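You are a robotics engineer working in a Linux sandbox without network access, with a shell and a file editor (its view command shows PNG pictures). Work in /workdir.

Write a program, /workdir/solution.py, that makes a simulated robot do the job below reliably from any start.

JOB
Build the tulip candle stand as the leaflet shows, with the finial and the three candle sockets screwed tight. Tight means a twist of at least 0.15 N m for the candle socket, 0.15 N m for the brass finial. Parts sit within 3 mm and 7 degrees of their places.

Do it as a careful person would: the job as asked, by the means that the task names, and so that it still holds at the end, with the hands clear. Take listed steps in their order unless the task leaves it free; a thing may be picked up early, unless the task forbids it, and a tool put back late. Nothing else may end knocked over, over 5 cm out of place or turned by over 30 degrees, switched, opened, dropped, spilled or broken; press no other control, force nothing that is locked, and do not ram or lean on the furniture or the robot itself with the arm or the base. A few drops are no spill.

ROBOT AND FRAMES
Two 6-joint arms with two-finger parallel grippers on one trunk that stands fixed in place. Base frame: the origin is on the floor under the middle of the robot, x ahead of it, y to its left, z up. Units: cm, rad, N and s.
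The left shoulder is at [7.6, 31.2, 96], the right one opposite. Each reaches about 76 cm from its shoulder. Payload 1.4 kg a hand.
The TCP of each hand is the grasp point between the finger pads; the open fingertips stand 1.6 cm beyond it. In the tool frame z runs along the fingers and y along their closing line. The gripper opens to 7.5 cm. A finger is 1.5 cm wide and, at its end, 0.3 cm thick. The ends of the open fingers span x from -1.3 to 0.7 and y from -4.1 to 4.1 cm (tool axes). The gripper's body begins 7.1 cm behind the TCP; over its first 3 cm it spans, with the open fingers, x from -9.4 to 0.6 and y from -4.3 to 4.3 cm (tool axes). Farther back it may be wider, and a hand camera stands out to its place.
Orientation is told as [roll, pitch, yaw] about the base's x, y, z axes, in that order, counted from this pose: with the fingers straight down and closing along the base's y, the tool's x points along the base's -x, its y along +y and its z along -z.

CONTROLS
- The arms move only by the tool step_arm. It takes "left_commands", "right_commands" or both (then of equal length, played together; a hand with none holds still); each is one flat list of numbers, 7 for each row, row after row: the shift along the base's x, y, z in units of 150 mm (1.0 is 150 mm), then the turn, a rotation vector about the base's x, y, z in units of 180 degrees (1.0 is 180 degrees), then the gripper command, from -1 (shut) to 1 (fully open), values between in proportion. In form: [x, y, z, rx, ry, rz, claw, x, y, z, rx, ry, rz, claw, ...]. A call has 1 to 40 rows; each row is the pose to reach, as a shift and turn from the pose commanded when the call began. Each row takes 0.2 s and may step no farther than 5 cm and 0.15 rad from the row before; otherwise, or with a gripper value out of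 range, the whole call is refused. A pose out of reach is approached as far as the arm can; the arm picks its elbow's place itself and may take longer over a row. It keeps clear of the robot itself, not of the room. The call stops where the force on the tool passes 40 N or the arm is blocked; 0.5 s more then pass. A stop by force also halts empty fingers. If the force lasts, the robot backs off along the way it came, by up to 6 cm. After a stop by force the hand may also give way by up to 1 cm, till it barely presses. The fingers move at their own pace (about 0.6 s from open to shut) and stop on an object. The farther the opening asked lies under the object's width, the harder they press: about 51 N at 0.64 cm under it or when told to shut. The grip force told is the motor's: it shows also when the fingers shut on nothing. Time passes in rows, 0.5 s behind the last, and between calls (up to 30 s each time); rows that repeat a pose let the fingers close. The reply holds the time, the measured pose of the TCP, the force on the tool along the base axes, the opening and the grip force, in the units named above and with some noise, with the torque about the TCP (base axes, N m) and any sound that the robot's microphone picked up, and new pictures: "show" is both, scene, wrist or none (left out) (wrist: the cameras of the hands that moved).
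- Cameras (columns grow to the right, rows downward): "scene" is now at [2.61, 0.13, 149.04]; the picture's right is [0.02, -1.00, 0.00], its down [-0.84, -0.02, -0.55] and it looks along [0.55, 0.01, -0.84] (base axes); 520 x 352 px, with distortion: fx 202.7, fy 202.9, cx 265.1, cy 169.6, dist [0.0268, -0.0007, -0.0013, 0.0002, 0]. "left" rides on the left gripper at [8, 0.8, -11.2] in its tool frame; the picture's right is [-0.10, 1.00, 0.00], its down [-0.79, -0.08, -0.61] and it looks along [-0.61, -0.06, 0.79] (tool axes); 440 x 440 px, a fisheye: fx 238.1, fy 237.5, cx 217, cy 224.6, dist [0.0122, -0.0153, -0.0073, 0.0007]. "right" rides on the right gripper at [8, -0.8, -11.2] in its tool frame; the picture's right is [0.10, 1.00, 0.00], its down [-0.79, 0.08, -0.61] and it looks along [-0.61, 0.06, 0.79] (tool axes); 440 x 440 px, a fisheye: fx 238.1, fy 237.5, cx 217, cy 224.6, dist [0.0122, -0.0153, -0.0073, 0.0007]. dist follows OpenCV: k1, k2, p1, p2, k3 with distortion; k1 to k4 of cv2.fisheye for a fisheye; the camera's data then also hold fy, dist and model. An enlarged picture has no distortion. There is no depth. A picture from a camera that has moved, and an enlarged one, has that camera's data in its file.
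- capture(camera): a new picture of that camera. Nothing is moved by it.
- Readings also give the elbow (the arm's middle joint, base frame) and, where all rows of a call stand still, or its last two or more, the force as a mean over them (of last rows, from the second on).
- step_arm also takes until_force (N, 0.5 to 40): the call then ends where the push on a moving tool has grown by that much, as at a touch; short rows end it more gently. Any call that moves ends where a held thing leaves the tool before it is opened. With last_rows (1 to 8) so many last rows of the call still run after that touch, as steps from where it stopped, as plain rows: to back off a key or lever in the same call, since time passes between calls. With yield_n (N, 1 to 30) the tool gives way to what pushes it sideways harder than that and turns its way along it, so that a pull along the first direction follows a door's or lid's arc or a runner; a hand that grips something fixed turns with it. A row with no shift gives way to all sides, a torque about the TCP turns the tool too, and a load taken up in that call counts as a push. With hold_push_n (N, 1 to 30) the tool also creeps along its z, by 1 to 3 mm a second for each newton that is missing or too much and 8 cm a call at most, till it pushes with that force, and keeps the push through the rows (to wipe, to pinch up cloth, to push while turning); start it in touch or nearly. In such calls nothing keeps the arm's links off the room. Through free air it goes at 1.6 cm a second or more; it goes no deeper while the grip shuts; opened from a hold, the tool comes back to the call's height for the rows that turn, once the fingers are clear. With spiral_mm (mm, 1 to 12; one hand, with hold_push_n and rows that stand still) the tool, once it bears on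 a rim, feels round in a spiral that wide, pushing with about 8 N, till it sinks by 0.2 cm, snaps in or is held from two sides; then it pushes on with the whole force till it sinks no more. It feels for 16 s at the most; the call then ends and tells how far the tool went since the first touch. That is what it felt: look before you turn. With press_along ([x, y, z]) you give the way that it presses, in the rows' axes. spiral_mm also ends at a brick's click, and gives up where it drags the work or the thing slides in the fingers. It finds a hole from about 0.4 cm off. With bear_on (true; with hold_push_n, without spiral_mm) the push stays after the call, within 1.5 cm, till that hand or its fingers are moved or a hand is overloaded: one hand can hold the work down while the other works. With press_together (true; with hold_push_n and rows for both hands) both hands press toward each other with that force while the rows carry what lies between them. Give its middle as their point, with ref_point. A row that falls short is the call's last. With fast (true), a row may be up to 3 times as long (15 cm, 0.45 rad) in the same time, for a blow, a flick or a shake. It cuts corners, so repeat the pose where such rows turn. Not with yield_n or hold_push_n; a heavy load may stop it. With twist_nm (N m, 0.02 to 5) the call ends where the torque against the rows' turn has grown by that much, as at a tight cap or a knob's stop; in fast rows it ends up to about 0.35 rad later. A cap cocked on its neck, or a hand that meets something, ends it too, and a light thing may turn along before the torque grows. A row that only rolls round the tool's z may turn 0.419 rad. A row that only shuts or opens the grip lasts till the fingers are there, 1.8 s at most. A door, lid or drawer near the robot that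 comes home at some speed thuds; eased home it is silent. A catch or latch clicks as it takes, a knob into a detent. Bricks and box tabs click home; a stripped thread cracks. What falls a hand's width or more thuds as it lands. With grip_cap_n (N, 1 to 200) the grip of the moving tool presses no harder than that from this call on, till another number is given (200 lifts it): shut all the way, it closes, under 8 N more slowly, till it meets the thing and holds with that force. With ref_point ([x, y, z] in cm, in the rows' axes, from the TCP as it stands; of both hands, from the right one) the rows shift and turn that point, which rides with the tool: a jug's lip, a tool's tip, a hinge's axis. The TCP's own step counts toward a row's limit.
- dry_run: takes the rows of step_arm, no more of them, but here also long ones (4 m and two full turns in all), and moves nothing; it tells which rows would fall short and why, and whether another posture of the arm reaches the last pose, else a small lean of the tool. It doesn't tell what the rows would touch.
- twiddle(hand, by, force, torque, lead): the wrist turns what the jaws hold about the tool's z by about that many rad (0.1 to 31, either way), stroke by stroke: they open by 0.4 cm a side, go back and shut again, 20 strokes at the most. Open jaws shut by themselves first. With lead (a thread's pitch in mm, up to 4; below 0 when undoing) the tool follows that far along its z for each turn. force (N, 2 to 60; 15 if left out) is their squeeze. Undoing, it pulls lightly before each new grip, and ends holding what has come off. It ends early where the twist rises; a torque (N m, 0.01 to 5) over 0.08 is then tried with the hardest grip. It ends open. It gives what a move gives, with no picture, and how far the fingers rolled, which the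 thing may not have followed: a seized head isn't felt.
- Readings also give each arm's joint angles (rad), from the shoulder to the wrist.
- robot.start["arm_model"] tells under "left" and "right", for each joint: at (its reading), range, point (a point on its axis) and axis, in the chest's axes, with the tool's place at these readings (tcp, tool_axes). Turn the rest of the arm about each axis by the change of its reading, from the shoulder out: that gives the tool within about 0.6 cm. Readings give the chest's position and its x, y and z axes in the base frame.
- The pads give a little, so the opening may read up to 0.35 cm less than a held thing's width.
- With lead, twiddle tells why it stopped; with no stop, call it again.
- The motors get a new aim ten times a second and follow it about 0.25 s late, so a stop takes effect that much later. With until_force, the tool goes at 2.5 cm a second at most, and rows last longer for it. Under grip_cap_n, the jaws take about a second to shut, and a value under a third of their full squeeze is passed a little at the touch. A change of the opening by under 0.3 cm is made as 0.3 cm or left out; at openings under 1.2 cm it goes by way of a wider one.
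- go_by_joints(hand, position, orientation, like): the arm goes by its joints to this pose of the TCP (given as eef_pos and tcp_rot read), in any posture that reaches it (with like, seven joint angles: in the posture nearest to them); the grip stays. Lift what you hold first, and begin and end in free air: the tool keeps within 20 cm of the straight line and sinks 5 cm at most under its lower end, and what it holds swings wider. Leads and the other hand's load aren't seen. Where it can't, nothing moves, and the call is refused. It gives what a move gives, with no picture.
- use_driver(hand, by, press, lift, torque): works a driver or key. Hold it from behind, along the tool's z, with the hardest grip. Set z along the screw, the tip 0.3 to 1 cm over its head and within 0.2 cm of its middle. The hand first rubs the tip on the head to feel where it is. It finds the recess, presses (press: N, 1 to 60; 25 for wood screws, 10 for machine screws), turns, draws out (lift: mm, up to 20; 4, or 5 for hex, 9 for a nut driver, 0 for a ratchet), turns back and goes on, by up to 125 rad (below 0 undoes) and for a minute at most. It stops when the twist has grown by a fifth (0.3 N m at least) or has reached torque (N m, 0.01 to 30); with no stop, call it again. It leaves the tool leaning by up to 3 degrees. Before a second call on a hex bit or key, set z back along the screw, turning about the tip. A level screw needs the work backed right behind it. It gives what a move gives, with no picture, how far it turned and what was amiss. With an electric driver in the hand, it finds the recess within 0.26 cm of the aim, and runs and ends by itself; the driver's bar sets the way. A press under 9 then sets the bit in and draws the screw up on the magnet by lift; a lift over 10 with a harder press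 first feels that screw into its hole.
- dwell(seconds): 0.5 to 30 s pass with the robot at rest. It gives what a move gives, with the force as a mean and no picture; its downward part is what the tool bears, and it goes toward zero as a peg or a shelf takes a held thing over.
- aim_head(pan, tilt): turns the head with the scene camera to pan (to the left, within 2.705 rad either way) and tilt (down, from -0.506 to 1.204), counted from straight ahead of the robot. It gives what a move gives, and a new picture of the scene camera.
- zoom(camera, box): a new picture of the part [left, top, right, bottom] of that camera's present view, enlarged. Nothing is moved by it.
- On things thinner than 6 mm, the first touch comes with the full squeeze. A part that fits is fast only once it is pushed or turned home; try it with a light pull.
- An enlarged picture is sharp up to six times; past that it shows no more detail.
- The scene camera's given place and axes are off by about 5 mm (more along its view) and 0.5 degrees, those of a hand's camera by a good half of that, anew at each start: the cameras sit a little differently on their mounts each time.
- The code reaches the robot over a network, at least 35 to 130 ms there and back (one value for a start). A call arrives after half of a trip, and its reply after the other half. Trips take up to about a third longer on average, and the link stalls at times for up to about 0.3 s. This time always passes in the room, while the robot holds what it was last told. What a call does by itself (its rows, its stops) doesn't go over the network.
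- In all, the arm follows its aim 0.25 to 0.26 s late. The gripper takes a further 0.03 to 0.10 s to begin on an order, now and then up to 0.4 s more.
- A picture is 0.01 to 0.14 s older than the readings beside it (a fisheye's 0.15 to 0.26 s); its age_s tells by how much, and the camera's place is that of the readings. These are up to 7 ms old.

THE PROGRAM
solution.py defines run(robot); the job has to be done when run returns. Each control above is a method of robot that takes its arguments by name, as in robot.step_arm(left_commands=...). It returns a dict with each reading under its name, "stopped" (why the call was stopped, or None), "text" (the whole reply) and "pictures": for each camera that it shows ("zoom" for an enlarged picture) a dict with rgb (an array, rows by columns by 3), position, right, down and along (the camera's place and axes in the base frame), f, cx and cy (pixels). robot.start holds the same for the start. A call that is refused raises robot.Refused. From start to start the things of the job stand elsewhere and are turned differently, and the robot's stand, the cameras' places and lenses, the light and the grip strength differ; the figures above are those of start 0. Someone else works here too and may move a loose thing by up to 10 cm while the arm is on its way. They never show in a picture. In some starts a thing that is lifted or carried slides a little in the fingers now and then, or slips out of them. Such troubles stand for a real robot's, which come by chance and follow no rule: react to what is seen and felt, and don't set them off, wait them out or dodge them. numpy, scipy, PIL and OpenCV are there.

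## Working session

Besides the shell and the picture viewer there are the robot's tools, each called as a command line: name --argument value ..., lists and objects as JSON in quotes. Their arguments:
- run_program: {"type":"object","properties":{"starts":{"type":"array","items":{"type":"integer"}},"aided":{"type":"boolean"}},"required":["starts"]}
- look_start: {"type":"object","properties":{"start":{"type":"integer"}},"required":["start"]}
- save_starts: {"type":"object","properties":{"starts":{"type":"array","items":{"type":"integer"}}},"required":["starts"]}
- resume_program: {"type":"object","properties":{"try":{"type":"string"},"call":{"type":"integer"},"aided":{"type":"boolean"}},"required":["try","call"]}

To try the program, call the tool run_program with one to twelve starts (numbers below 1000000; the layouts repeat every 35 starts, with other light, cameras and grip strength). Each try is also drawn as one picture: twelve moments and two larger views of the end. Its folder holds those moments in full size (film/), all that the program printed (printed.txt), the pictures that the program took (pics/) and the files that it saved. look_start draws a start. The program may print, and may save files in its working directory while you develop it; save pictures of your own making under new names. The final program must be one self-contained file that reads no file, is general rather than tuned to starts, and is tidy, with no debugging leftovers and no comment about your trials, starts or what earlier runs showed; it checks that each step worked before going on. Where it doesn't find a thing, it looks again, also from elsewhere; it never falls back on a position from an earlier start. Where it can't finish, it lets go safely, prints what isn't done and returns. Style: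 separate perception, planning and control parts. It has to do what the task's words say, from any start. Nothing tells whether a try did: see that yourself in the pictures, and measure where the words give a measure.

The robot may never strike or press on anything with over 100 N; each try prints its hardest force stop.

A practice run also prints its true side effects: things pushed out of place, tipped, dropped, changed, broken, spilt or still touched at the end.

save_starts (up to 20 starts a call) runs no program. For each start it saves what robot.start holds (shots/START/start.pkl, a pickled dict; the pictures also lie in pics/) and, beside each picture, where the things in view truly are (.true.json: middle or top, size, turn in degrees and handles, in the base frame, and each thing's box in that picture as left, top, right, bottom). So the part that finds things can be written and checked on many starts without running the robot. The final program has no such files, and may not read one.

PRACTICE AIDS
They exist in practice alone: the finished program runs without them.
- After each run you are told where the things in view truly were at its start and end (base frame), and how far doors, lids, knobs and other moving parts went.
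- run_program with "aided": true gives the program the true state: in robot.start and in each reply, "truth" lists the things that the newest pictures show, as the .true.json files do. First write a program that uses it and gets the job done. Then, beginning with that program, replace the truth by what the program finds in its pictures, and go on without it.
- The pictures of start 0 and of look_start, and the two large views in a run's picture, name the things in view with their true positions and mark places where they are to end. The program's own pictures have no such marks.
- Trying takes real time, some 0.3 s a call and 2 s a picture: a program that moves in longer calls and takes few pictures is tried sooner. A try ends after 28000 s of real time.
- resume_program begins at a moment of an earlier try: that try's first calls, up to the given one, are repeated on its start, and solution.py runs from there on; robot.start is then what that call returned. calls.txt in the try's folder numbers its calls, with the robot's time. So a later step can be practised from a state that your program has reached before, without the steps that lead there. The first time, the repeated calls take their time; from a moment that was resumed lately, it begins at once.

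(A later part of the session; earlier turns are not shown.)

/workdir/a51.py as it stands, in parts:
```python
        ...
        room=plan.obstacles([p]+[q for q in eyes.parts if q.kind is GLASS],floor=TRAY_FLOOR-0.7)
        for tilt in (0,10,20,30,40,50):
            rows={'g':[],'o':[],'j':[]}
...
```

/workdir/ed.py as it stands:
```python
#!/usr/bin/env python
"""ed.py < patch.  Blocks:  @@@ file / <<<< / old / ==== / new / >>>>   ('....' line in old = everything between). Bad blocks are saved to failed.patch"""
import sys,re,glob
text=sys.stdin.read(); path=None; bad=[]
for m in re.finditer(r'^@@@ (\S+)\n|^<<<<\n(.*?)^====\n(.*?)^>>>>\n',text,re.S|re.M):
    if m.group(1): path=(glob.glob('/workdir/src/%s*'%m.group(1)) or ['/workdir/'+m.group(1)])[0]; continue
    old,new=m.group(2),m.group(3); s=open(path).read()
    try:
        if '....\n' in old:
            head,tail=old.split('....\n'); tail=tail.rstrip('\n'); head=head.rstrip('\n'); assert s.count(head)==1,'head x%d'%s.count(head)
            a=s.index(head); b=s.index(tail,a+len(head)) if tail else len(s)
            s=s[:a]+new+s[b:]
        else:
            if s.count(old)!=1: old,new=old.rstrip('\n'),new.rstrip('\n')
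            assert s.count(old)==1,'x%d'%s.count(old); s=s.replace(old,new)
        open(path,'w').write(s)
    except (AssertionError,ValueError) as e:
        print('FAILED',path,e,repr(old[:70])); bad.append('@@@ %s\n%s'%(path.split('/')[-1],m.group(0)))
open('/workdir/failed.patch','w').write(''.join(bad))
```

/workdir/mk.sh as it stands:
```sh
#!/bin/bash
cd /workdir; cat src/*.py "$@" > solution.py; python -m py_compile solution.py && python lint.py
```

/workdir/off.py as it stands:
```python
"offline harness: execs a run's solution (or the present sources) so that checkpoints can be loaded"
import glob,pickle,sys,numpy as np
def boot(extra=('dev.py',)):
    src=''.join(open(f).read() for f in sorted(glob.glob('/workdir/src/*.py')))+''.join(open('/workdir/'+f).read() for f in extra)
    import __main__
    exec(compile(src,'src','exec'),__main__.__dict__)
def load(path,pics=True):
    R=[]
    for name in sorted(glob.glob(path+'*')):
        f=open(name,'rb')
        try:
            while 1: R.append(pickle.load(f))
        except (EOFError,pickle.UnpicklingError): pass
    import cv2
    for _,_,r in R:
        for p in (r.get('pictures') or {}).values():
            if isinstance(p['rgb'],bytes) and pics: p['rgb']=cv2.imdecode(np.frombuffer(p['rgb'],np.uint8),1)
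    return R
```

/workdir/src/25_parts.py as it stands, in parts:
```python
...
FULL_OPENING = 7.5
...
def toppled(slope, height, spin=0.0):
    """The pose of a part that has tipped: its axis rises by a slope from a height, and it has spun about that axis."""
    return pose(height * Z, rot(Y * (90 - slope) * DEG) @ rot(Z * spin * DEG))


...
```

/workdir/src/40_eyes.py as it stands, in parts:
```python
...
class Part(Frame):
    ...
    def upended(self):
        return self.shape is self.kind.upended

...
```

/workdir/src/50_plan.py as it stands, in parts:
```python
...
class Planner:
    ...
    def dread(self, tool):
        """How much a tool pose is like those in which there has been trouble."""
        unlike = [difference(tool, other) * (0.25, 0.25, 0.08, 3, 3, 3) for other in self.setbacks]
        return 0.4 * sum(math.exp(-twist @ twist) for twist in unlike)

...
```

```bash
cd /workdir; cat > /tmp/p <<'E'
@@@ 25
<<<<
    grip_radius that stands grip_at along its x, with the fingertips tip_height above its bottom. stored is its shape
    together with its holder. A search for it begins where its tint shows, taken as the point mark, and must score likeness;
    it stands in one of some yaws, or lies in one of the falls, or stands on its head and then has the shape upended.
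====
    grip_radius that stands grip_at along its x, with the fingertips tip_height above its bottom; the open fingers leave
    a gap on either side. stored is its shape together with its holder. A search for it begins where its tint shows, taken as
    the point mark, and must score likeness; it stands in one of some yaws, or lies in one of the falls, or stands on its head
    and then has the shape upended.
>>>>
<<<<
likeness, grip_at=0.0,
====
likeness, grip_at=0.0, gap=0.8,
>>>>
<<<<
min(2 * grip_radius + 1.6, FULL_OPENING)
====
min(2 * (grip_radius + gap), FULL_OPENING)
>>>>
<<<<
           falls=[toppled(63, 1.25)])
====
           gap=0.62, falls=[toppled(63, 1.25)])
>>>>
E
./ed.py < /tmp/p; ./mk.sh;  (timeout 550 python dry.py 0 0 1 2 3 4 > /tmp/d1 2>&1 &  timeout 550 python dry.py 0 5 6 7 8 9 > /tmp/d2 2>&1; wait); cat /tmp/d1 /tmp/d2 | grep -v "^  *\[\|is built"
```

```text
unused globals []
unused members ['np']
unknown attrs ['Refused', 'apply', 'as_euler', 'as_matrix', 'as_rotvec', 'default_rng', 'equations', 'from_euler', 'from_matrix', 'from_rotvec', 'laplace', 'start', 'uniform']
long lines 0
0 lost [] nearest x 36.4 22 s
   91 s rows 3686 bran:l35/-70 c1.2 g9.0 | bran:l30/0 c1.9 g9.0 | bran:l30/70 c1.8 g9.0 | disc:l30/-50 c0.8 g9.0 | fini:l30/-30 c1.0 g9.0 | l t10 a180 | pan:r30/0 c0.7 g0.7 | pan:r35/-60 c1.8 g1.8 | pan:r35/-60 c1.8 g1.8 | sock:r30/20 c1.4 g7.3 | r t30 a140 | sock:r30/20 c2.2 g7.3 | r t30 a140 | sock:r30/10 c2.6 g7.9 | r t5 a180 | cand:l35/-60 c1.7 g9.0 | cand:l30/-10 c5.3 g9.0 | cand:l30/0 c6.5 g9.0 | glas:r35/30 c2.1 g2.1 | glas:r35/-10 c2.7 g3.8 | glas:r30/0 c2.6 g9.0 []
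1 lost [] nearest x 30.8 17 s
   74 s rows 3969 bran:l30/-80 c2.4 g9.0 | bran:l30/-90 c3.1 g9.0 | bran:l30/20 c1.4 g9.0 | disc:l30/-50 c0.8 g9.0 | fini:l30/-40 c1.3 g9.0 | l t5 a180 | pan:r30/-50 c0.4 g0.4 | pan:r30/-70 c1.7 g1.7 | pan:r30/-70 c1.7 g1.7 | sock:r30/-70 c1.4 g8.7 | r t10 a180 | sock:r30/0 c2.9 g8.8 | r t5 a180 | sock:r30/0 c2.8 g8.8 | r t5 a180 | cand:l30/-90 c2.8 g9.0 | cand:l30/-20 c4.9 g9.0 | cand:l30/-10 c6.3 g9.0 | glas:r30/20 c2.7 g2.8 | glas:r30/-20 c2.4 g2.4 | glas:r30/-20 c2.7 g9.0 []
2 lost [] nearest x 40.8 14 s
   77 s rows 3650 bran:l40/-70 c1.9 g9.0 | bran:l30/0 c2.0 g9.0 | bran:l35/70 c1.3 g9.0 | disc:l30/-60 c0.9 g9.0 | fini:l30/-50 c1.2 g9.0 | l t20 a140 | pan:r30/0 c0.8 g0.8 | pan:r30/-70 c1.7 g1.7 | pan:r30/-70 c1.7 g1.7 | sock:r30/20 c2.0 g7.5 | r t35 a140 | sock:r30/10 c2.9 g8.1 | r t30 a140 | sock:r30/10 c2.9 g8.1 | r t5 a180 | cand:l40/10 c3.3 g9.0 | cand:l30/-10 c5.2 g9.0 | cand:l30/-10 c6.3 g9.0 | glas:r35/-10 c2.5 g3.6 | glas:r35/-10 c2.5 g3.6 | glas:r30/-10 c2.4 g9.0 []
3 lost [] nearest x 36.7 17 s
   85 s rows 3698 bran:l30/-70 c1.6 g9.0 | bran:l30/10 c1.9 g9.0 | bran:l30/70 c1.7 g9.0 | disc:l30/-60 c1.0 g9.0 | fini:l30/-40 c1.1 g9.0 | l t5 a180 | pan:r30/0 c0.7 g0.7 | pan:r30/-70 c1.6 g1.6 | pan:r30/-70 c1.6 g1.6 | sock:r30/20 c1.7 g7.4 | r t30 a140 | sock:r30/20 c2.7 g7.4 | r t25 a140 | sock:r30/20 c2.8 g7.4 | r t5 a180 | cand:l30/40 c2.4 g9.0 | cand:l30/0 c5.4 g9.0 | cand:l30/0 c6.5 g9.0 | glas:r35/30 c2.3 g2.3 | glas:r30/0 c2.5 g3.8 | glas:r30/0 c2.5 g9.0 []
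4 lost [] nearest x 35.8 14 s
   71 s rows 3818 bran:l35/-70 c1.5 g9.0 | bran:l30/0 c2.0 g9.0 | bran:l30/70 c1.8 g9.0 | disc:l30/-70 c1.0 g9.0 | fini:l30/-50 c1.0 g9.0 | l t15 a160 | pan:r30/0 c0.7 g0.7 | pan:r35/-60 c1.7 g1.7 | pan:r35/-60 c1.7 g1.7 | sock:r30/30 c0.9 g6.9 | r t15 a160 | sock:r30/20 c1.8 g7.2 | r t15 a160 | sock:r30/10 c2.8 g7.8 | r t5 a180 | cand:l35/50 c2.1 g9.0 | cand:l30/0 c5.5 g9.0 | cand:l30/0 c6.5 g9.0 | glas:r30/20 c2.2 g2.2 | glas:r30/-10 c2.5 g3.2 | glas:r30/-10 c2.5 g9.0 []
5 lost [] nearest x 36.3 18 s
   86 s rows 3760 bran:l30/-60 c2.3 g9.0 | bran:l30/10 c2.0 g9.0 | bran:l30/70 c1.7 g9.0 | disc:l30/-40 c1.1 g9.0 | fini:l30/-20 c1.1 g9.0 | l t5 a180 | pan:r30/0 c0.7 g0.7 | pan:r35/-60 c1.7 g1.7 | pan:r35/-60 c1.7 g1.7 | sock:r30/30 c2.0 g6.9 | r t15 a160 | sock:r30/20 c2.4 g7.3 | r t10 a160 | sock:r30/10 c2.8 g7.9 | r t5 a180 | cand:l30/-30 c3.3 g9.0 | cand:l30/0 c5.3 g9.0 | cand:l30/0 c6.3 g9.0 | glas:r30/20 c2.3 g2.3 | glas:r30/-10 c2.5 g3.2 | glas:r30/-10 c2.5 g9.0 []
6 lost [] nearest x 41.0 22 s
   83 s rows 3586 bran:l35/-60 c2.2 g9.0 | bran:l30/0 c1.9 g9.0 | bran:l30/60 c1.7 g9.0 | disc:l30/40 c0.8 g9.0 | fini:l30/10 c1.5 g9.0 | l t5 a180 | pan:r35/0 c0.6 g0.6 | pan:r35/-60 c2.0 g2.0 | pan:r30/0 c0.7 g0.7 | sock:r45/60 c0.5 g3.5 | r t40 a100 | sock:r35/30 c1.9 g5.6 | r t40 a120 | sock:r30/20 c2.0 g7.4 | r t5 a180 | cand:l30/20 c3.0 g9.0 | cand:l30/10 c5.1 g9.0 | cand:l30/10 c6.2 g9.0 | glas:r45/-40 c2.4 g2.4 | glas:r40/10 c2.7 g4.1 | glas:r30/10 c2.6 g9.0 []
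7 lost [] nearest x 26.3 15 s
   route fail mount>line_up>wrapw>way_to_watch right None other [ 22.9  -6.9 101.4]
   93 s rows 4080 bran:l30/-80 c1.2 g9.0 | bran:l30/-50 c1.8 g9.0 | bran:l30/70 c1.7 g9.0 | disc:l30/-50 c0.9 g9.0 | fini:l30/-80 c1.6 g9.0 | l t5 a180 | pan:r30/-90 c0.7 g2.8 | pan:r30/-70 c1.9 g1.9 | pan:r30/-70 c1.9 g1.9 | sock:r30/-30 c2.4 g8.3 | r t5 a180 | sock:r30/10 c2.5 g8.4 | r t5 a180 | sock:l30/-60 c0.1 g8.3 | l t5 a180 | cand:l30/-100 c1.7 g9.0 | cand:l30/-50 c4.3 g9.0 | cand:l30/-10 c6.2 g9.0 | glas:r30/40 c1.4 g1.4 | glas:r30/10 c2.6 g3.3 | glas:r30/-10 c2.6 g9.0 []
8 lost [] nearest x 41.5 18 s
   89 s rows 3611 bran:l40/-80 c1.6 g9.0 | bran:l30/0 c2.0 g9.0 | bran:l35/70 c1.3 g9.0 | disc:l30/-50 c1.1 g9.0 | fini:l30/-30 c1.2 g9.0 | l t25 a140 | pan:r30/0 c0.7 g0.7 | pan:r30/-70 c1.6 g1.6 | pan:r35/-60 c1.7 g1.7 | sock:r30/20 c1.7 g7.4 | r t40 a140 | sock:r30/10 c1.8 g8.0 | r t35 a140 | sock:r30/10 c1.8 g7.7 | r t5 a180 | cand:l40/0 c3.3 g9.0 | cand:l30/-10 c5.2 g9.0 | cand:l30/0 c6.5 g9.0 | glas:r35/-10 c3.0 g3.6 | glas:r35/-10 c3.0 g3.4 | glas:r30/-10 c3.2 g9.0 []
9 lost [] nearest x 37.0 16 s
   65 s rows 3730 bran:l35/-70 c1.6 g9.0 | bran:l30/0 c2.0 g9.0 | bran:l30/70 c1.8 g9.0 | disc:l30/-50 c0.9 g9.0 | fini:l30/0 c1.2 g9.0 | l t5 a180 | pan:r30/10 c1.0 g1.5 | pan:r35/-50 c1.5 g1.5 | pan:r35/-50 c1.5 g1.5 | sock:r30/-20 c1.5 g8.9 | r t25 a140 | sock:r30/10 c2.1 g8.4 | r t20 a140 | sock:r30/10 c2.1 g8.4 | r t5 a180 | cand:l30/30 c2.4 g9.0 | cand:l30/0 c5.5 g9.0 | cand:l30/0 c6.6 g9.0 | glas:r30/-10 c2.7 g2.9 | glas:r30/-10 c2.7 g2.9 | glas:r30/-10 c2.8 g9.0 []
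```

```bash
cd /workdir; sed -i 's/for tilt in (0,10,20,30,40,50)/for tilt in (0,10,20,30,35,40)/' a51.py; python a51.py 0 1
```

```text
1 lost [] nearest x 30.8 10 s
   glass [ 40.1 -46. ]
   glass [ 48.8 -46. ]
   wax pan [ 48.7 -36.5]
   wax pan [ 40.  -36.6]
   candle socket [ 40.  -28.9]
   candle socket [ 48.7 -28.9]
   wax pan [ 30.8 -36.4]
   glass [ 30.8 -45.7]
   candle socket [ 30.8 -28.7]
pan [ 30.8 -36.4] bearing -14.415086282280532
       -100   -90   -80   -70   -60   -50   -40   -30   -20   -10     0    10    20    30    40    50    60    70    80    90   100
g  0   -1.1  -0.6  -1.1  -2.4  -1.9  -2.4  -1.6  -0.7  -0.3  -0.5   0.6   0.6   1.0   1.7   2.7   3.3   2.6   2.3   2.3   2.3   2.3
o  0   -0.2  -0.0  -0.1   0.0   0.2   0.5   0.8   0.8   0.8   0.8   0.8   0.8   0.8   0.7   0.3   0.5   0.2   0.0  -0.1  -0.0  -0.2
j  0    1.2   1.3   1.4   1.5   1.6   1.6   1.7   1.7   1.7   1.8   1.7   1.7   1.6   1.6   1.5   1.4   1.3   1.2   1.1   1.0   0.5
g 10   -0.6   0.7  -0.6  -1.4  -1.6  -1.8  -1.3  -0.7  -0.0   0.4   0.6   0.4   0.3   0.6   1.4   2.3   1.5   0.8   0.7   0.7   0.7
o 10    0.0  -0.0  -0.1   0.0   0.2   0.5   0.8   0.8   0.8   0.8   0.8   0.8   0.8   0.8   0.8   0.5   0.2   0.0  -0.1  -0.0   0.0
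j 10    1.1   1.1   1.1   1.1   1.1   1.1   1.1   1.1   1.1   1.1   1.1   1.1   1.1   1.1   1.1   1.1   1.1   1.1   1.1   0.7   0.1
g 20    0.8   1.6   0.8  -0.1  -0.4  -0.8  -0.9  -0.4   0.0   0.4   0.6   0.4  -0.0  -0.3   0.1   0.7   1.2  -0.1  -1.0  -1.2  -1.0
o 20    0.2  -0.0  -0.1  -0.0   0.2   0.5   0.8   0.8   0.8   0.8   0.8   0.8   0.8   0.8   0.8   0.5   0.2  -0.0  -0.1  -0.0   0.2
j 20    1.1   1.0   0.9   0.8   0.7   0.6   0.5   0.5   0.4  -0.1  -0.3  -0.1   0.4   0.7   0.8   0.9   1.0   1.1   0.8   0.2  -0.4
g 30    2.2   3.1   2.2   1.5   1.0   0.4  -0.2  -0.1   0.3   0.5   0.6   0.4  -0.0  -0.7  -0.9  -0.7  -0.4   0.2  -0.3  -0.7  -0.3
o 30    0.2  -0.0  -0.1  -0.0   0.2   0.5   0.6   0.8   0.8   0.8   0.8   0.8   0.8   0.8   0.6   0.5   0.2  -0.0  -0.1  -0.0   0.2
j 30    0.9   0.9   0.7   0.5   0.3   0.1   0.0  -0.1  -0.9  -1.6  -1.8  -1.6  -0.9   0.2   0.5   0.7   0.9   1.0   0.4  -0.3  -0.8
g 35    3.1   3.8   3.1   2.4   1.9   1.0   0.4   0.2   0.4   0.6   0.6   0.4   0.0  -0.8  -1.3  -1.4  -1.2  -0.7  -1.1  -1.2  -1.1
o 35    0.2  -0.0  -0.1  -0.0   0.2   0.4   0.5   0.8   0.8   0.8   0.8   0.8   0.8   0.8   0.5   0.4   0.2  -0.0  -0.1  -0.0   0.2
j 35    0.7   1.0   0.7   0.4   0.1  -0.1  -0.2  -0.4  -1.5  -2.1  -2.3  -2.1  -1.5  -0.2   0.4   0.6   0.9   0.7   0.1  -0.5  -1.1
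g 40    3.9   4.6   3.9   3.3   2.7   1.7   1.0   0.6   0.6   0.8   0.6   0.4  -0.0  -0.9  -1.7  -1.9  -1.9  -1.6  -1.0  -1.1  -1.0
o 40    0.2  -0.0  -0.1  -0.0   0.2   0.3   0.4   0.8   0.8   0.8   0.8   0.8   0.8   0.8   0.4   0.3   0.2  -0.0  -0.1  -0.0   0.2
j 40    0.4   1.0   0.7   0.3   0.0  -0.3  -0.5  -0.8  -1.9  -2.6  -2.8  -2.6  -1.9  -0.4   0.3   0.6   1.0   0.5  -0.2  -0.8  -1.3
```

```bash
cd /workdir; cat > /tmp/p <<'E'
@@@ 50
<<<<
            scores.append(ease - 0.2 * (turn - lead) ** 2 - self.dread(tool) if ease > 0 else -np.inf)
====
            scores.append(min(ease, 5 * ease - 1) - 0.2 * (turn - lead) ** 2 - self.dread(tool) if ease > 0 else -np.inf)
>>>>
E
./ed.py < /tmp/p; ./mk.sh; ls shots | tr '\n' ' '; (timeout 550 python dry.py 0 1 6 7 0 > /tmp/d1 2>&1 &  timeout 550 python dry.py -3 0 3 5 9 > /tmp/d2 2>&1; wait); cat /tmp/d1 /tmp/d2 | grep -v "^  *\[\|is built"
```

```text
unused globals []
unused members ['np']
unknown attrs ['Refused', 'apply', 'as_euler', 'as_matrix', 'as_rotvec', 'default_rng', 'equations', 'from_euler', 'from_matrix', 'from_rotvec', 'laplace', 'start', 'uniform']
long lines 0
0 1 10 11 12 13 14 15 16 17 18 19 2 3 4 5 6 7 8 9 1 lost [] nearest x 30.8 20 s
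   95 s rows 3957 bran:l30/-80 c2.4 g9.0 | bran:l30/-90 c3.1 g9.0 | bran:l30/20 c1.4 g9.0 | disc:l30/-50 c0.8 g9.0 | fini:l30/-40 c1.3 g9.0 | l t5 a180 | pan:r30/-70 c1.7 g1.7 | pan:r30/-70 c1.7 g1.7 | pan:r10/40 c0.9 g1.4 | sock:r30/-70 c1.4 g8.7 | r t10 a180 | sock:r30/0 c2.9 g8.8 | r t5 a180 | sock:r30/0 c2.8 g8.8 | r t5 a180 | cand:l30/-90 c2.8 g9.0 | cand:l30/-20 c4.9 g9.0 | cand:l30/-10 c6.3 g9.0 | glas:r30/20 c2.7 g2.8 | glas:r30/-20 c2.4 g2.4 | glas:r30/-20 c2.7 g9.0 []
6 lost [] nearest x 41.0 17 s
   88 s rows 3586 bran:l35/-60 c2.2 g9.0 | bran:l30/0 c1.9 g9.0 | bran:l30/60 c1.7 g9.0 | disc:l30/40 c0.8 g9.0 | fini:l30/10 c1.5 g9.0 | l t5 a180 | pan:r35/0 c0.6 g0.6 | pan:r35/-60 c2.0 g2.0 | pan:r30/0 c0.7 g0.7 | sock:r45/60 c0.5 g3.5 | r t40 a100 | sock:r35/30 c1.9 g5.6 | r t40 a120 | sock:r30/20 c2.0 g7.4 | r t5 a180 | cand:l30/20 c3.0 g9.0 | cand:l30/10 c5.1 g9.0 | cand:l30/10 c6.2 g9.0 | glas:r45/-40 c2.4 g2.4 | glas:r40/10 c2.7 g4.1 | glas:r30/10 c2.6 g9.0 []
7 lost [] nearest x 26.3 15 s
   104 s rows 4187 bran:l30/-80 c1.2 g9.0 | bran:l30/-50 c1.8 g9.0 | bran:l30/70 c1.7 g9.0 | disc:l30/-50 c0.9 g9.0 | fini:l30/-80 c1.6 g9.0 | l t5 a180 | pan:r30/-90 c0.7 g2.8 | pan:r30/-70 c1.9 g1.9 | pan:r30/-70 c1.9 g1.9 | sock:r30/-30 c2.4 g8.3 | r t5 a180 | sock:r30/10 c2.5 g8.4 | r t5 a180 | sock:r0/10 c1.0 g8.6 | r t5 a180 | cand:l30/-100 c1.7 g9.0 | cand:l30/-50 c4.3 g9.0 | cand:l30/-10 c6.2 g9.0 | glas:r30/40 c1.3 g1.3 | glas:r30/10 c2.6 g3.3 | glas:r30/-10 c2.6 g9.0 []
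0 lost [] nearest x 36.4 20 s
   84 s rows 3686 bran:l35/-70 c1.2 g9.0 | bran:l30/0 c1.9 g9.0 | bran:l30/70 c1.8 g9.0 | disc:l30/-50 c0.8 g9.0 | fini:l30/-30 c1.0 g9.0 | l t10 a180 | pan:r30/0 c0.7 g0.7 | pan:r35/-60 c1.8 g1.8 | pan:r35/-60 c1.8 g1.8 | sock:r30/20 c1.4 g7.3 | r t30 a140 | sock:r30/20 c2.2 g7.3 | r t30 a140 | sock:r30/10 c2.6 g7.9 | r t5 a180 | cand:l35/-60 c1.7 g9.0 | cand:l30/-10 c5.3 g9.0 | cand:l30/0 c6.5 g9.0 | glas:r35/30 c2.1 g2.1 | glas:r35/-10 c2.7 g3.8 | glas:r30/0 c2.6 g9.0 []
0 lost [] nearest x 33.4 22 s
   91 s rows 3772 bran:l35/-70 c1.2 g9.0 | bran:l30/0 c1.9 g9.0 | bran:l30/70 c1.8 g9.0 | disc:l30/-50 c0.8 g9.0 | fini:l30/-50 c1.5 g9.0 | l t10 a180 | pan:r30/0 c0.7 g0.7 | pan:r35/-60 c1.8 g1.8 | pan:r35/-60 c1.8 g1.8 | sock:r40/50 c0.6 g5.3 | r t15 a160 | sock:r30/20 c1.6 g7.3 | r t10 a160 | sock:r30/20 c2.6 g7.3 | r t5 a180 | cand:l35/60 c1.7 g9.0 | cand:l30/-10 c5.3 g9.0 | cand:l30/0 c6.5 g9.0 | glas:r30/30 c1.6 g1.6 | glas:r30/-10 c2.8 g3.3 | glas:r30/-10 c2.6 g9.0 []
3 lost [] nearest x 33.7 20 s
   85 s rows 3782 bran:l30/-60 c1.7 g9.0 | bran:l30/0 c2.1 g9.0 | bran:l30/70 c1.7 g9.0 | disc:l30/-60 c1.0 g9.0 | fini:l30/-40 c1.1 g9.0 | l t5 a180 | pan:r30/0 c0.7 g0.7 | pan:r30/-70 c1.6 g1.6 | pan:r30/-70 c1.6 g1.6 | sock:r30/10 c1.5 g8.1 | r t20 a140 | sock:r30/20 c2.7 g7.4 | r t20 a160 | sock:r30/20 c2.7 g7.4 | r t5 a180 | cand:l30/60 c2.2 g9.0 | cand:l30/0 c5.4 g9.0 | cand:l30/0 c6.5 g9.0 | glas:r30/30 c1.8 g1.8 | glas:r30/0 c2.5 g3.8 | glas:r30/0 c2.5 g9.0 []
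5 lost [] nearest x 33.3 14 s
   80 s rows 3848 bran:l30/-60 c2.3 g9.0 | bran:l30/0 c2.0 g9.0 | bran:l30/70 c1.7 g9.0 | disc:l30/-40 c1.1 g9.0 | fini:l30/-20 c1.1 g9.0 | l t5 a180 | pan:r30/0 c0.7 g0.7 | pan:r35/-60 c1.7 g1.7 | pan:r35/-60 c1.7 g1.7 | sock:r30/60 c1.1 g2.8 | r t5 a180 | sock:r30/20 c2.4 g7.3 | r t5 a180 | sock:r30/10 c2.8 g7.9 | r t5 a180 | cand:l30/50 c3.3 g9.0 | cand:l30/0 c5.3 g9.0 | cand:l30/0 c6.3 g9.0 | glas:r30/30 c1.6 g1.6 | glas:r30/-10 c2.5 g3.2 | glas:r30/-10 c2.5 g9.0 []
9 lost [] nearest x 34.0 17 s
   76 s rows 3820 bran:l30/-70 c1.6 g9.0 | bran:l30/0 c2.0 g9.0 | bran:l30/60 c1.7 g9.0 | disc:l30/-50 c0.9 g9.0 | fini:l30/-30 c1.1 g9.0 | l t5 a180 | pan:r25/10 c1.1 g1.5 | pan:r35/-50 c1.5 g1.5 | pan:r35/-50 c1.5 g1.5 | sock:r30/-30 c1.2 g8.3 | r t10 a180 | sock:r30/10 c2.1 g8.4 | r t5 a180 | sock:r30/10 c2.1 g8.4 | r t5 a180 | cand:l30/-60 c2.1 g9.0 | cand:l30/0 c5.5 g9.0 | cand:l30/0 c6.5 g9.0 | glas:r30/20 c2.6 g2.6 | glas:r30/-10 c2.7 g2.9 | glas:r30/-10 c2.8 g9.0 []
```

```bash
cd /workdir; cat src/37_find.py; cat src/40_eyes.py
```

```text
# =====================================================================================
# Perception: the table, and the search for parts on it
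# =====================================================================================

class Layout:
    """A map of the trays, and of the stretch of table that they span."""

    CELL, CORNER, SIZE = 0.5, np.array([10.0, -80.0]), (160, 320)

    def __init__(self, outlines):
        self.outlines = sorted(outlines, key=lambda corners: -corners[:, 1].mean())
        self.trays = [corners.mean(axis=0) for corners in self.outlines]
        self.places = [np.mean(self.trays, axis=0), *self.trays]
        self.bounds = ConvexHull(np.vstack(outlines)).equations

    @classmethod
    def floors(cls, picture, level):
        """The corners of the two largest patches in a picture that look like the floors of trays."""
        cells = np.stack(np.meshgrid(*map(np.arange, cls.SIZE), indexing='ij'), axis=2).reshape(-1, 2)
        pixels = picture.project(np.c_[cls.CORNER + cls.CELL * cells, np.full(len(cells), level + 1.0)])
        grey = (Picture.sample(picture.tints['tray'], pixels.reshape(*cls.SIZE, 2)) > 0.6).astype(np.uint8)
        grey = cv2.morphologyEx(grey, cv2.MORPH_OPEN, np.ones((2, 2), np.uint8))
        patches = cv2.findContours(grey, cv2.RETR_EXTERNAL, cv2.CHAIN_APPROX_SIMPLE)[0]
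        boxes = [cv2.minAreaRect(patch) for patch in sorted(patches, key=cv2.contourArea, reverse=True)]
        floors = [cls.CORNER + cls.CELL * cv2.boxPoints(box)[:, ::-1] for box in boxes
                  if 18 < min(box[1]) * cls.CELL and max(box[1]) * cls.CELL < 42]
        return [corners for corners in floors if 28 < corners[:, 0].mean() < 66][:2]

    def on_tray(self, points):
        """How far points lie within the crest of a tray's rim; outside of it that is below zero."""
        gaps = []
        for middle, corners in zip(self.trays, self.outlines):
            sides = np.diff(corners[:3], axis=0)
            halves = (np.linalg.norm(sides, axis=1) + RIM_WIDTH) / 2
            gaps.append(box_gaps(np.abs((points[..., :2] - middle) @ unit(sides).T) - halves))
        return -np.minimum(*gaps)

    def within(self, points):
        """How far points lie within the stretch that the trays span."""
        return -np.max(points[..., :2] @ self.bounds[:, :2].T + self.bounds[:, 2], axis=-1)

    def ground(self, points):
        """How high above the table a thing stands at these points."""
        return TRAY_FLOOR * ramp(self.on_tray(points), -1.0, 1.0)

    def room(self, points):
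        """How far these points are from the trays and from where the table may end."""
        return np.minimum(-self.on_tray(points), self.within(points) + 2.7)


class Match:
    """A place where a picture seems to show a part of some kind in one of its ways to rest."""

    def __init__(self, camera, kind, shape, rest, place, score):
        self.camera, self.kind, self.shape, self.score = camera, kind, shape, score
        self.rest, self.at = rest, shifted(rest, place)

    def spread(self, propped=False):
        """How far the part may be from there, if it rests flat or else is propped up on something."""
        lying = is_lying(self.at)
        yaw = 0.1 if self.kind.round and not lying else 6
        return spread(0.7, 12, 0.8, 1.5 * yaw) if propped else spread(0.5, 2 if lying else 0.2, 0.1 if lying else 0.03, yaw)

    def differs(self, other):
        marks = np.array([(0, 0, 0), (0, 0, self.kind.height), self.kind.grip_point])
        return self.shape is not other.shape or np.abs(apply(self.at, marks) - apply(other.at, marks)).max() > 0.9


def gap_between(one, other):
    """How far apart two parts or matches are, seen from above."""
    one, other = (thing.kind.cylinders(thing.at) for thing in (one, other))
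    return np.min(cdist(one[:, :2], other[:, :2]) - one[:, 3:4] - other[:, 3])


def uncovered(picture, parts):
    """The pixels that none of these parts takes up."""
    mask = np.ones(picture.size[::-1], np.uint8)
    rim = np.array([heading(k * math.pi / 6) for k in range(12)])
    for part in parts:
        for x, y, radius, low, high in part.kind.bulk:
            corners = np.vstack([(x, y, z) + (radius + 0.25) * rim for z in (low, high + 0.25)])
            pixels = picture.project(apply(part.at, corners))
            if picture.inside(pixels, -100).all():
                cv2.fillConvexPoly(mask, cv2.convexHull(np.round(pixels).astype(np.int32)), 0)
    return mask


def distinct(matches, count):
    """The first few matches that differ from each other."""
    chosen = []
    for match in matches:
        if len(chosen) < count and all(match.differs(other) for other in chosen):
            chosen.append(match)
    return chosen


def search(picture, mask, kind, rests, shape, layout, level, bonus=0.0):
    """The places on the table where a kind, resting in one of some ways, fits the edges and tints in a mask of a picture."""
    tint = cv2.blur(picture.tints[kind.tint], (5, 5)) * mask
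    rows, columns = np.nonzero(tint[::2, ::2] > 0.3)
    seeds, eye = 2.0 * np.c_[columns, rows], picture.camera.at[:3, 3]
    found = []
    for rest in rests if len(seeds) else ():
        mark = apply(rest, kind.mark)
        spots = picture.on_level(seeds, level + TRAY_FLOOR + mark[2])
        spots = picture.on_level(seeds, level + layout.ground(spots - mark)[:, None] + mark[2])
        usable = np.flatnonzero((layout.within(spots - mark) > -14) & picture.inside(seeds))
        cells = np.floor(spots[usable, :2] / (0.11 * (eye[2] - level))).astype(int) @ (1000, 1)
        for cell in np.unique(cells):
            members = usable[cells == cell]
            centre = spots[members].mean(axis=0)
            sighting = Sighting(picture, Anchor(None, shifted(rest, centre - mark), shape), [], 50)
            if len(members) < 4 or sighting.framed < 0.9 * sighting.wanted or sighting.outline.sum() < 8:
                continue
            shifts = seeds[members] - picture.project(centre)
            scores = sighting.edge_scores(sighting.pixels + shifts[:, None], 2) + 0.5 * sighting.contrast(kind.tint, shifts)
            found += [Match(picture.camera, kind, shape, rest, spots[members[i]] - mark, scores[i] + bonus)
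                      for i in np.argsort(-scores)[:12:3] if scores[i] > kind.likeness * (1 - 2 * bonus)]
    return found

# =====================================================================================
# Perception: looking at the parts
# =====================================================================================

CLEAR = 0.33


class Part(Frame):
    """A part of the stand. Its parent is the table, the hand that holds it or the part that it sits on."""

    def __init__(self, kind, table):
        super().__init__(table, np.eye(4), np.zeros(6), kind.stored)
        self.kind, self.seat, self.rest, self.rivals = kind, None, np.eye(4), []

    @property
    def yaw(self):
        """The azimuth that tells how the part is turned; a round part that stands has none."""
        return azimuth_of(self.at[:3, 2]) if is_lying(self.at) else azimuth_of(self.at[:3, 0]) * (not self.kind.round)

    @property
    def middle(self):
        return apply(self.at, self.kind.middle)

    @property
    def upended(self):
        return self.shape is self.kind.upended

    def slips(self, amounts):
        """Twists of the held part, from rows of how far it slides along the pads, swings between them and spins."""
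        axes = self.local[:3, :3]
        grip = axes @ self.kind.grip_point
        turns = np.outer(amounts[:, 2], Y) + np.outer(amounts[:, 3] * (not self.kind.round), axes[:, 2])
        return np.c_[amounts[:, :2] @ (X, Z) + grip - Rotation.from_rotvec(turns).apply(grip), turns]

    def big_slips(self, count=7000):
        """Many twists by which the held part may have slipped, from small to large; half of them slide far down."""
        random = np.random.default_rng(0)
        twists = self.slips(random.laplace(size=(count, 4)) * (0.25, 0.25, 5 * DEG, 6 * DEG))
        slides = random.uniform(0, self.kind.height - self.kind.tip_height, count // 2)
        twists[::2, :3] -= np.outer(slides, self.parent.at[2, :3])
        return twists

    def allow_slip(self, shift, angle):
        """Lets the held part have slipped a little."""
        twists = self.slips(np.diag([shift, shift, angle, angle]))
        self.loosen(np.r_[0, 0.01, 0, np.array([0.3, 0.1, 0.3]) * DEG])
        self.estimate.cov[self.block, self.block] += twists.T @ twists

    @property
    def skew(self):
        """By how much a mounted branch is turned in its pocket."""
        return self.seat.miss(self)[5]

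    def centre_in_hand(self):
        """Takes into account that the pads hold the gripped axis midway between them and along their faces."""
        for _ in range(2):
            local = self.local
            reach, axis = local[:3, :3] @ self.kind.grip_point, local[:3, 2]
            rows = np.zeros((2, len(self.estimate.mean)))
            rows[0, self.block] = lever(reach)[1] / 0.025
            rows[1, self.block] = np.r_[0, 0, 0, np.cross(axis, Y)] / (0.7 * DEG)
            self.estimate.correct(np.array([(local[1, 3] + reach[1]) / 0.025, axis[1] / (0.7 * DEG)]), rows)


class Seat:
    """Where a kind of part belongs on another part, and how far above that it begins to enter."""

    def __init__(self, kind, parent, local, entry):
        self.kind, self.parent, self.local, self.entry = kind, parent, local, entry
        self.part, self.done = None, False

    @property
    def at(self):
        return self.parent.at @ self.local

    def miss(self, part):
        """The twist by which a part is off this seat, in the seat's axes; a round part has no turn to be off by."""
        relative = inv(self.at) @ part.at
        turn = turn_between(Z, relative[:3, 2]) if part.kind.round else relative[:3, :3]
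        return np.r_[relative[:3, 3], rotvec(turn)]

    def holds(self, part, rise=0.0):
        """Whether a part is seen to sit here, at most a rise too high."""
        miss = self.miss(part)
        return np.hypot(*miss[:2]) < 0.32 and miss[2] < rise + 0.28 and np.linalg.norm(miss[3:]) < 6 * DEG

    def fill(self, part):
        if part is not None:
            part.seat = self
        elif self.part is not None:
            self.part.seat, self.done = None, False
        self.part = part


class Doubt:
    """A note that a part was not seen where and as it had seemed to be."""

    def __init__(self, part):
        self.kind, self.at = part.kind, part.at

    def concerns(self, thing):
        """Whether a part or a match is of that kind, and rests in that place and in that way."""
        alike = self.kind is thing.kind and is_lying(self.at) == is_lying(thing.at)
        return alike and np.linalg.norm((self.at - thing.at)[:2, 3]) < 1.5


class Eyes:
    """The cameras, and what has been seen with them."""

    def __init__(self, link, estimate, arms):
        self.link, self.estimate, self.arms = link, estimate, arms
        self.table = Frame(Anchor(estimate), upright((0, 0, 74.0)), spread(0, 0.02, 0.4, 0))
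        self.lens = link.robot.start['pictures']['scene']
        self.camera = Frame(Anchor(estimate, camera_pose(self.lens)), np.eye(4), spread(0.6, 0.7, 0.9))
        self.parts, self.holders, self.doubts, self.background = [], [], [], []
        self.lost = [Part(kind, self.table) for kinds in LOOK_ALIKES for kind in kinds for _ in range(kind.count)]
        self.foot, self.overview, self.layout = self.lost[0], None, None

    @property
    def level(self):
        return self.table.at[2, 3]

    @property
    def stand(self):
        """The foot and what is mounted on it."""
        return [part for part in self.parts if part is self.foot or part.seat]

    @property
    def loose(self):
        return [part for part in self.parts if part.parent is self.table and part is not self.foot]

    def near(self, point, radius):
        """The parts at rest that reach into a ball."""
        return [part for part in self.parts
                if part.parent not in self.arms and np.linalg.norm(part.middle - point) < radius + part.kind.size]

    def picture(self, arm, data):
        if not arm:
            self.camera.parent.at = camera_pose(data)
        return Picture(data, (arm or self).camera)

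    def whole(self, arm):
        """A picture by an arm's camera or, with None, by the head's."""
        name = arm.side if arm else 'scene'
        return self.picture(arm, self.link.call('capture', camera=name)['pictures'][name])

    def zoom(self, arm, centre, radius):
        """An enlarged picture round a point."""
        owner = arm or self
        whole = Lens(owner.lens, owner.camera)
        pixel = whole.project(centre)[0]
        half = max(radius * whole.focal[0] / np.linalg.norm(centre - owner.camera.at[:3, 3]), whole.size[1] / 12)
        half = np.minimum(half * whole.size / whole.size[1], whole.size / 2)
        pixel = np.clip(pixel, half, whole.size - half)
        box = [int(round(v)) for v in (*(pixel - half), *(pixel + half))]
        return self.picture(arm, self.link.call('zoom', camera=arm.side if arm else 'scene', box=box)['pictures']['zoom'])

    def fit(self, pictures, bodies):
        """Fits bodies to pictures: first all that is at rest as a whole, then the hands, their loads and the rest one by one."""
        riding = [body for body in bodies if body in self.arms or body.parent in self.arms]
        resting = [body for body in bodies if body not in riding]
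        groups = [resting] + [[body] for body in riding + resting * (len(resting) > 1)]
        return Fit(self.estimate, pictures, bodies, [*self.arms, *self.parts]).run(groups)

    def look(self, arms, centre, radius):
        """Takes a picture round a point with the arm at work, and one with an arm that watches, and fits what is there.

        Where the watcher's picture does not fit, its pose is sought more widely; if that fails too it is left out.
        """
        bodies = [arms[0], *filter(None, [arms[0].held]), *self.near(centre, radius)]
        pictures = [self.zoom(arm, centre, radius) for arm in arms]
        for doubt in (0, 0.5) * (len(arms) - 1):
            arms[1].loosen(doubt)
            fit = self.fit(pictures, bodies)
            if fit.support(bodies[1:], pictures[1:]) > CLEAR:
                return fit
            fit.undo()
        return self.fit(pictures[:1], bodies)

    def overlook(self, arm, parts):
        """Fits parts to all that an arm's camera sees; if they fit badly it tries a new picture, as the arm may have swung."""
        fit = self.fit([self.whole(arm)], [arm, *parts])
        if parts and fit.support(parts) < 0.44:
            fit.undo()
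            arm.loosen(0.3)
            fit = self.fit([self.whole(arm)], [arm, *parts])
        return fit

    def turn_head(self, pan, tilt):
        self.overview = self.picture(None, self.link.call('aim_head', pan=pan, tilt=tilt)['pictures']['scene'])
        self.background = []

    def map_trays(self):
        """Maps the trays, and tells whether both are in view."""
        outlines = Layout.floors(self.overview, self.level)
        if len(outlines) == 2:
            self.layout = Layout(outlines)
        return len(outlines) == 2

    def table_pictures(self):
        """The head's pictures of the middle of the table and of the trays."""
        return [self.zoom(None, np.r_[place, self.level + 3], 20) for place in self.layout.places]

    def remember(self):
        """Notes how the table looks while all is in order, so that a part that falls later shows as a change."""
        if not self.lost and all(lean_of(part.at) < 6 * DEG and not part.upended for part in self.loose):
            self.background = self.table_pictures()

    def lose(self, part):
        """Gives up what is known of a part's place."""
        if part.seat:
            part.seat.fill(None)
        self.parts.remove(part)
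        self.lost.append(part)

    def doubt(self, part):
        self.doubts.append(Doubt(part))

    def doubted(self, thing):
        """How many doubts there are about a part or a match."""
        return sum(doubt.concerns(thing) for doubt in self.doubts)

    def trust(self, match):
        return match.score * 0.6 ** self.doubted(match)

    def adopt(self, part, match):
        """Takes a lost part to rest on the table or a tray, where the line of sight to a match comes down."""
        at, camera = match.at, match.camera
        if part is self.foot:
            at = at @ upright((0, 0, 0), THIRD * round(wrap(part.yaw - azimuth_of(at[:3, 0])) / THIRD))
        sight = at[:3, 3] - camera.at[:3, 3]
        keep = np.diag([1.0, 1, 0, 0, 0, 1])
        keep[:2, 2] = -sight[:2] / sight[2]
        part.put(camera, inv(camera.at) @ at, np.zeros(6))
        part.attach(self.table, match.spread(), keep)
        part.nominal[2, 3] = self.layout.ground(at[:3, 3]) + match.rest[2, 3]
        part.rest, part.shape = match.rest, match.shape
        self.lost.remove(part)
        self.parts.append(part)

    def find(self, views, kinds):
        """Gives the lost parts of some look-alike kinds those free places that, all in all, match them best.

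        Each view is a picture, and a mask of where in it a part may have fallen.
        """
        lost, matches, places = [part for part in self.lost if part.kind in kinds], [], []
        for kind, (picture, stirred) in product(dict.fromkeys(part.kind for part in lost), views):
            free, ground = uncovered(picture, self.parts), (self.layout, self.level)
            matches += search(picture, free, kind, kind.rests, kind.stored, *ground)
            matches += search(picture, free * stirred, kind, kind.rests + kind.falls, kind.shape, *ground, 0.15)
            if kind.upended:
                matches += search(picture, free * stirred, kind, kind.rests, kind.upended, *ground, 0.1)
        for match in sorted(matches, key=self.trust, reverse=True):
            if all(gap_between(match, other) > (-0.3 if other.kind in kinds else -2.5) for other in self.loose):
                place = next((place for place in places if gap_between(match, place[0]) < -0.3), None)
                (places if place is None else place).append([match] if place is None else match)
        options = [[[match for match in place if match.kind is part.kind] for place in places] for part in lost]
        scores = np.array([[self.trust(rivals[0]) if rivals else 0 for rivals in row] for row in options])
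        for i, j in zip(*linear_sum_assignment(scores.reshape(len(lost), len(places)), maximize=True)):
            if rivals := options[i][j]:
                self.adopt(lost[i], rivals[0])
                standing = {match.shape: match for match in reversed(rivals) if not is_lying(match.at)}
                doubtful = self.background and lost[i] is not self.foot
                lost[i].rivals = distinct([*standing.values(), *rivals], 8) if doubtful else []

    def search_all(self, views):
        """Searches views by one camera for the lost parts, and keeps those whose edges bear them out."""
        known = list(self.parts)
        for kinds in LOOK_ALIKES:
            self.find(views, kinds)
        found = [part for part in self.parts if part not in known]
        fit = self.fit([picture for picture, _ in views], found)
        for part in found:
            if fit.support([part]) < (0.2 if part.rivals else CLEAR):
                self.doubt(part)
                self.lose(part)

    def search_with(self, arm):
        """Searches all that an arm's camera sees."""
        picture = self.whole(arm)
        tint = sum(picture.tints[name] for name in {part.kind.tint for part in self.lost})
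        self.search_all([(picture, cv2.blur(tint, (5, 5)) > cv2.blur(tint, (41, 41)) + 0.15)])

    def examine(self, part, pictures):
        """Settles in which of the ways that it seemed to a part rests, flat or propped up, from close pictures."""
        before, trials = self.estimate.save(), []
        for match, propped in product(part.rivals, (False, True)):
            self.estimate.restore(before)
            part.put(self.table, inv(self.table.at) @ match.at, match.spread(propped))
            part.shape = match.shape
            support = self.fit(pictures, [part]).support([part])
            trials.append((support - 0.05 * propped, match, part.nominal, self.estimate.save()))
        support, match, part.nominal, state = max(trials, key=lambda trial: trial[0])
        self.estimate.restore(state if support > CLEAR else before)
        part.rest, part.shape, part.rivals = match.rest, match.shape, []
        if support <= CLEAR:
            self.doubt(part)
            self.lose(part)
        elif support > 0.5:
            self.doubts = [doubt for doubt in self.doubts if not doubt.concerns(part)]

    def find_stand(self, picture):
        """Finds the stand again, which may have been pushed or turned; a bare foot that does not show is given up."""
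        before, nominal, trials = self.estimate.save(), self.foot.nominal, []
        for turn in sorted(range(-56, 57, 8), key=abs):
            self.estimate.restore(before)
            self.foot.nominal = nominal @ upright((0, 0, 0), turn * DEG)
            self.foot.loosen(spread(4, 0, 0, 3))
            trials.append((self.fit([picture], self.stand).support(self.stand), self.foot.nominal, self.estimate.save()))
            if trials[-1][0] > 0.52:
                break
        support, self.foot.nominal, state = max(trials, key=lambda trial: trial[0])
        self.estimate.restore(state)
        if support < CLEAR:
            self.foot.nominal = nominal
            self.estimate.restore(before)
            if self.stand == [self.foot]:
                self.lose(self.foot)

    def survey(self):
        """Finds the stand and all loose parts with the head's camera.

        A part is kept if it is seen where it was: the more reason there is to think that it has moved, the more clearly.
        """
        pictures = self.table_pictures()
        changes = [picture.changes(earlier) for picture, earlier in zip(pictures, self.background or pictures)]
        if self.foot in self.parts:
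            self.find_stand(pictures[0])
        fit = self.fit(pictures, self.loose)
        for part in self.loose:
            shown = np.array([1 - uncovered(picture, [part]) for picture in pictures])
            reasons = self.doubted(part) + int(np.sum(shown * changes) > 0.2 * np.sum(shown))
            if reasons > 1 or fit.support([part]) < (0.15, 0.45)[reasons]:
                self.lose(part)
        self.search_all([(picture, cv2.dilate(change, np.ones((9, 9), np.uint8))) for picture, change in zip(pictures, changes)])
        self.background = self.background or pictures

    def check_round(self, arm, point):
        """Makes sure, with an arm's camera, that the loose parts round a point are still where they were."""
        parts = [part for part in self.near(point, 14) if part in self.loose]
        fit = self.overlook(arm, parts)
        sightings = [fit.sighting(fit.pictures[0], part) for part in parts if not self.doubted(part)]
        gone = [s.body for s in sightings if len(s) > 0.3 * s.wanted and s.support() < 0.24]
        for part in gone:
            self.doubt(part)
        if gone:
            fit.undo()
            raise Trouble('the %s is not where it was' % gone[0].kind)
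        if fit.support(parts) < CLEAR:
            fit.undo()
            raise Trouble('the parts round the %s hand are not seen clearly' % arm.side)

    def look_over(self):
        """Fits the whole stand to a picture by the head; its branches may have turned in their pockets."""
        self.foot.loosen(spread(0.5, 0, 0, 1.5))
        for part in self.stand:
            if part.kind is BRANCH:
                part.loosen(spread(0.005, 0.05, 0.005, 3))
        height = max(part.at[2, 3] + part.kind.height for part in self.stand) - self.level
        return self.fit([self.zoom(None, self.foot.at[:3, 3] + 0.7 * height * Z, 0.66 * height)], self.stand)

    def missing(self):
        """The glasses of the stand that the head's camera does not see on it."""
        fit = self.look_over()
        return [part for part in self.stand if part.kind is GLASS and fit.support([part]) < CLEAR]
```

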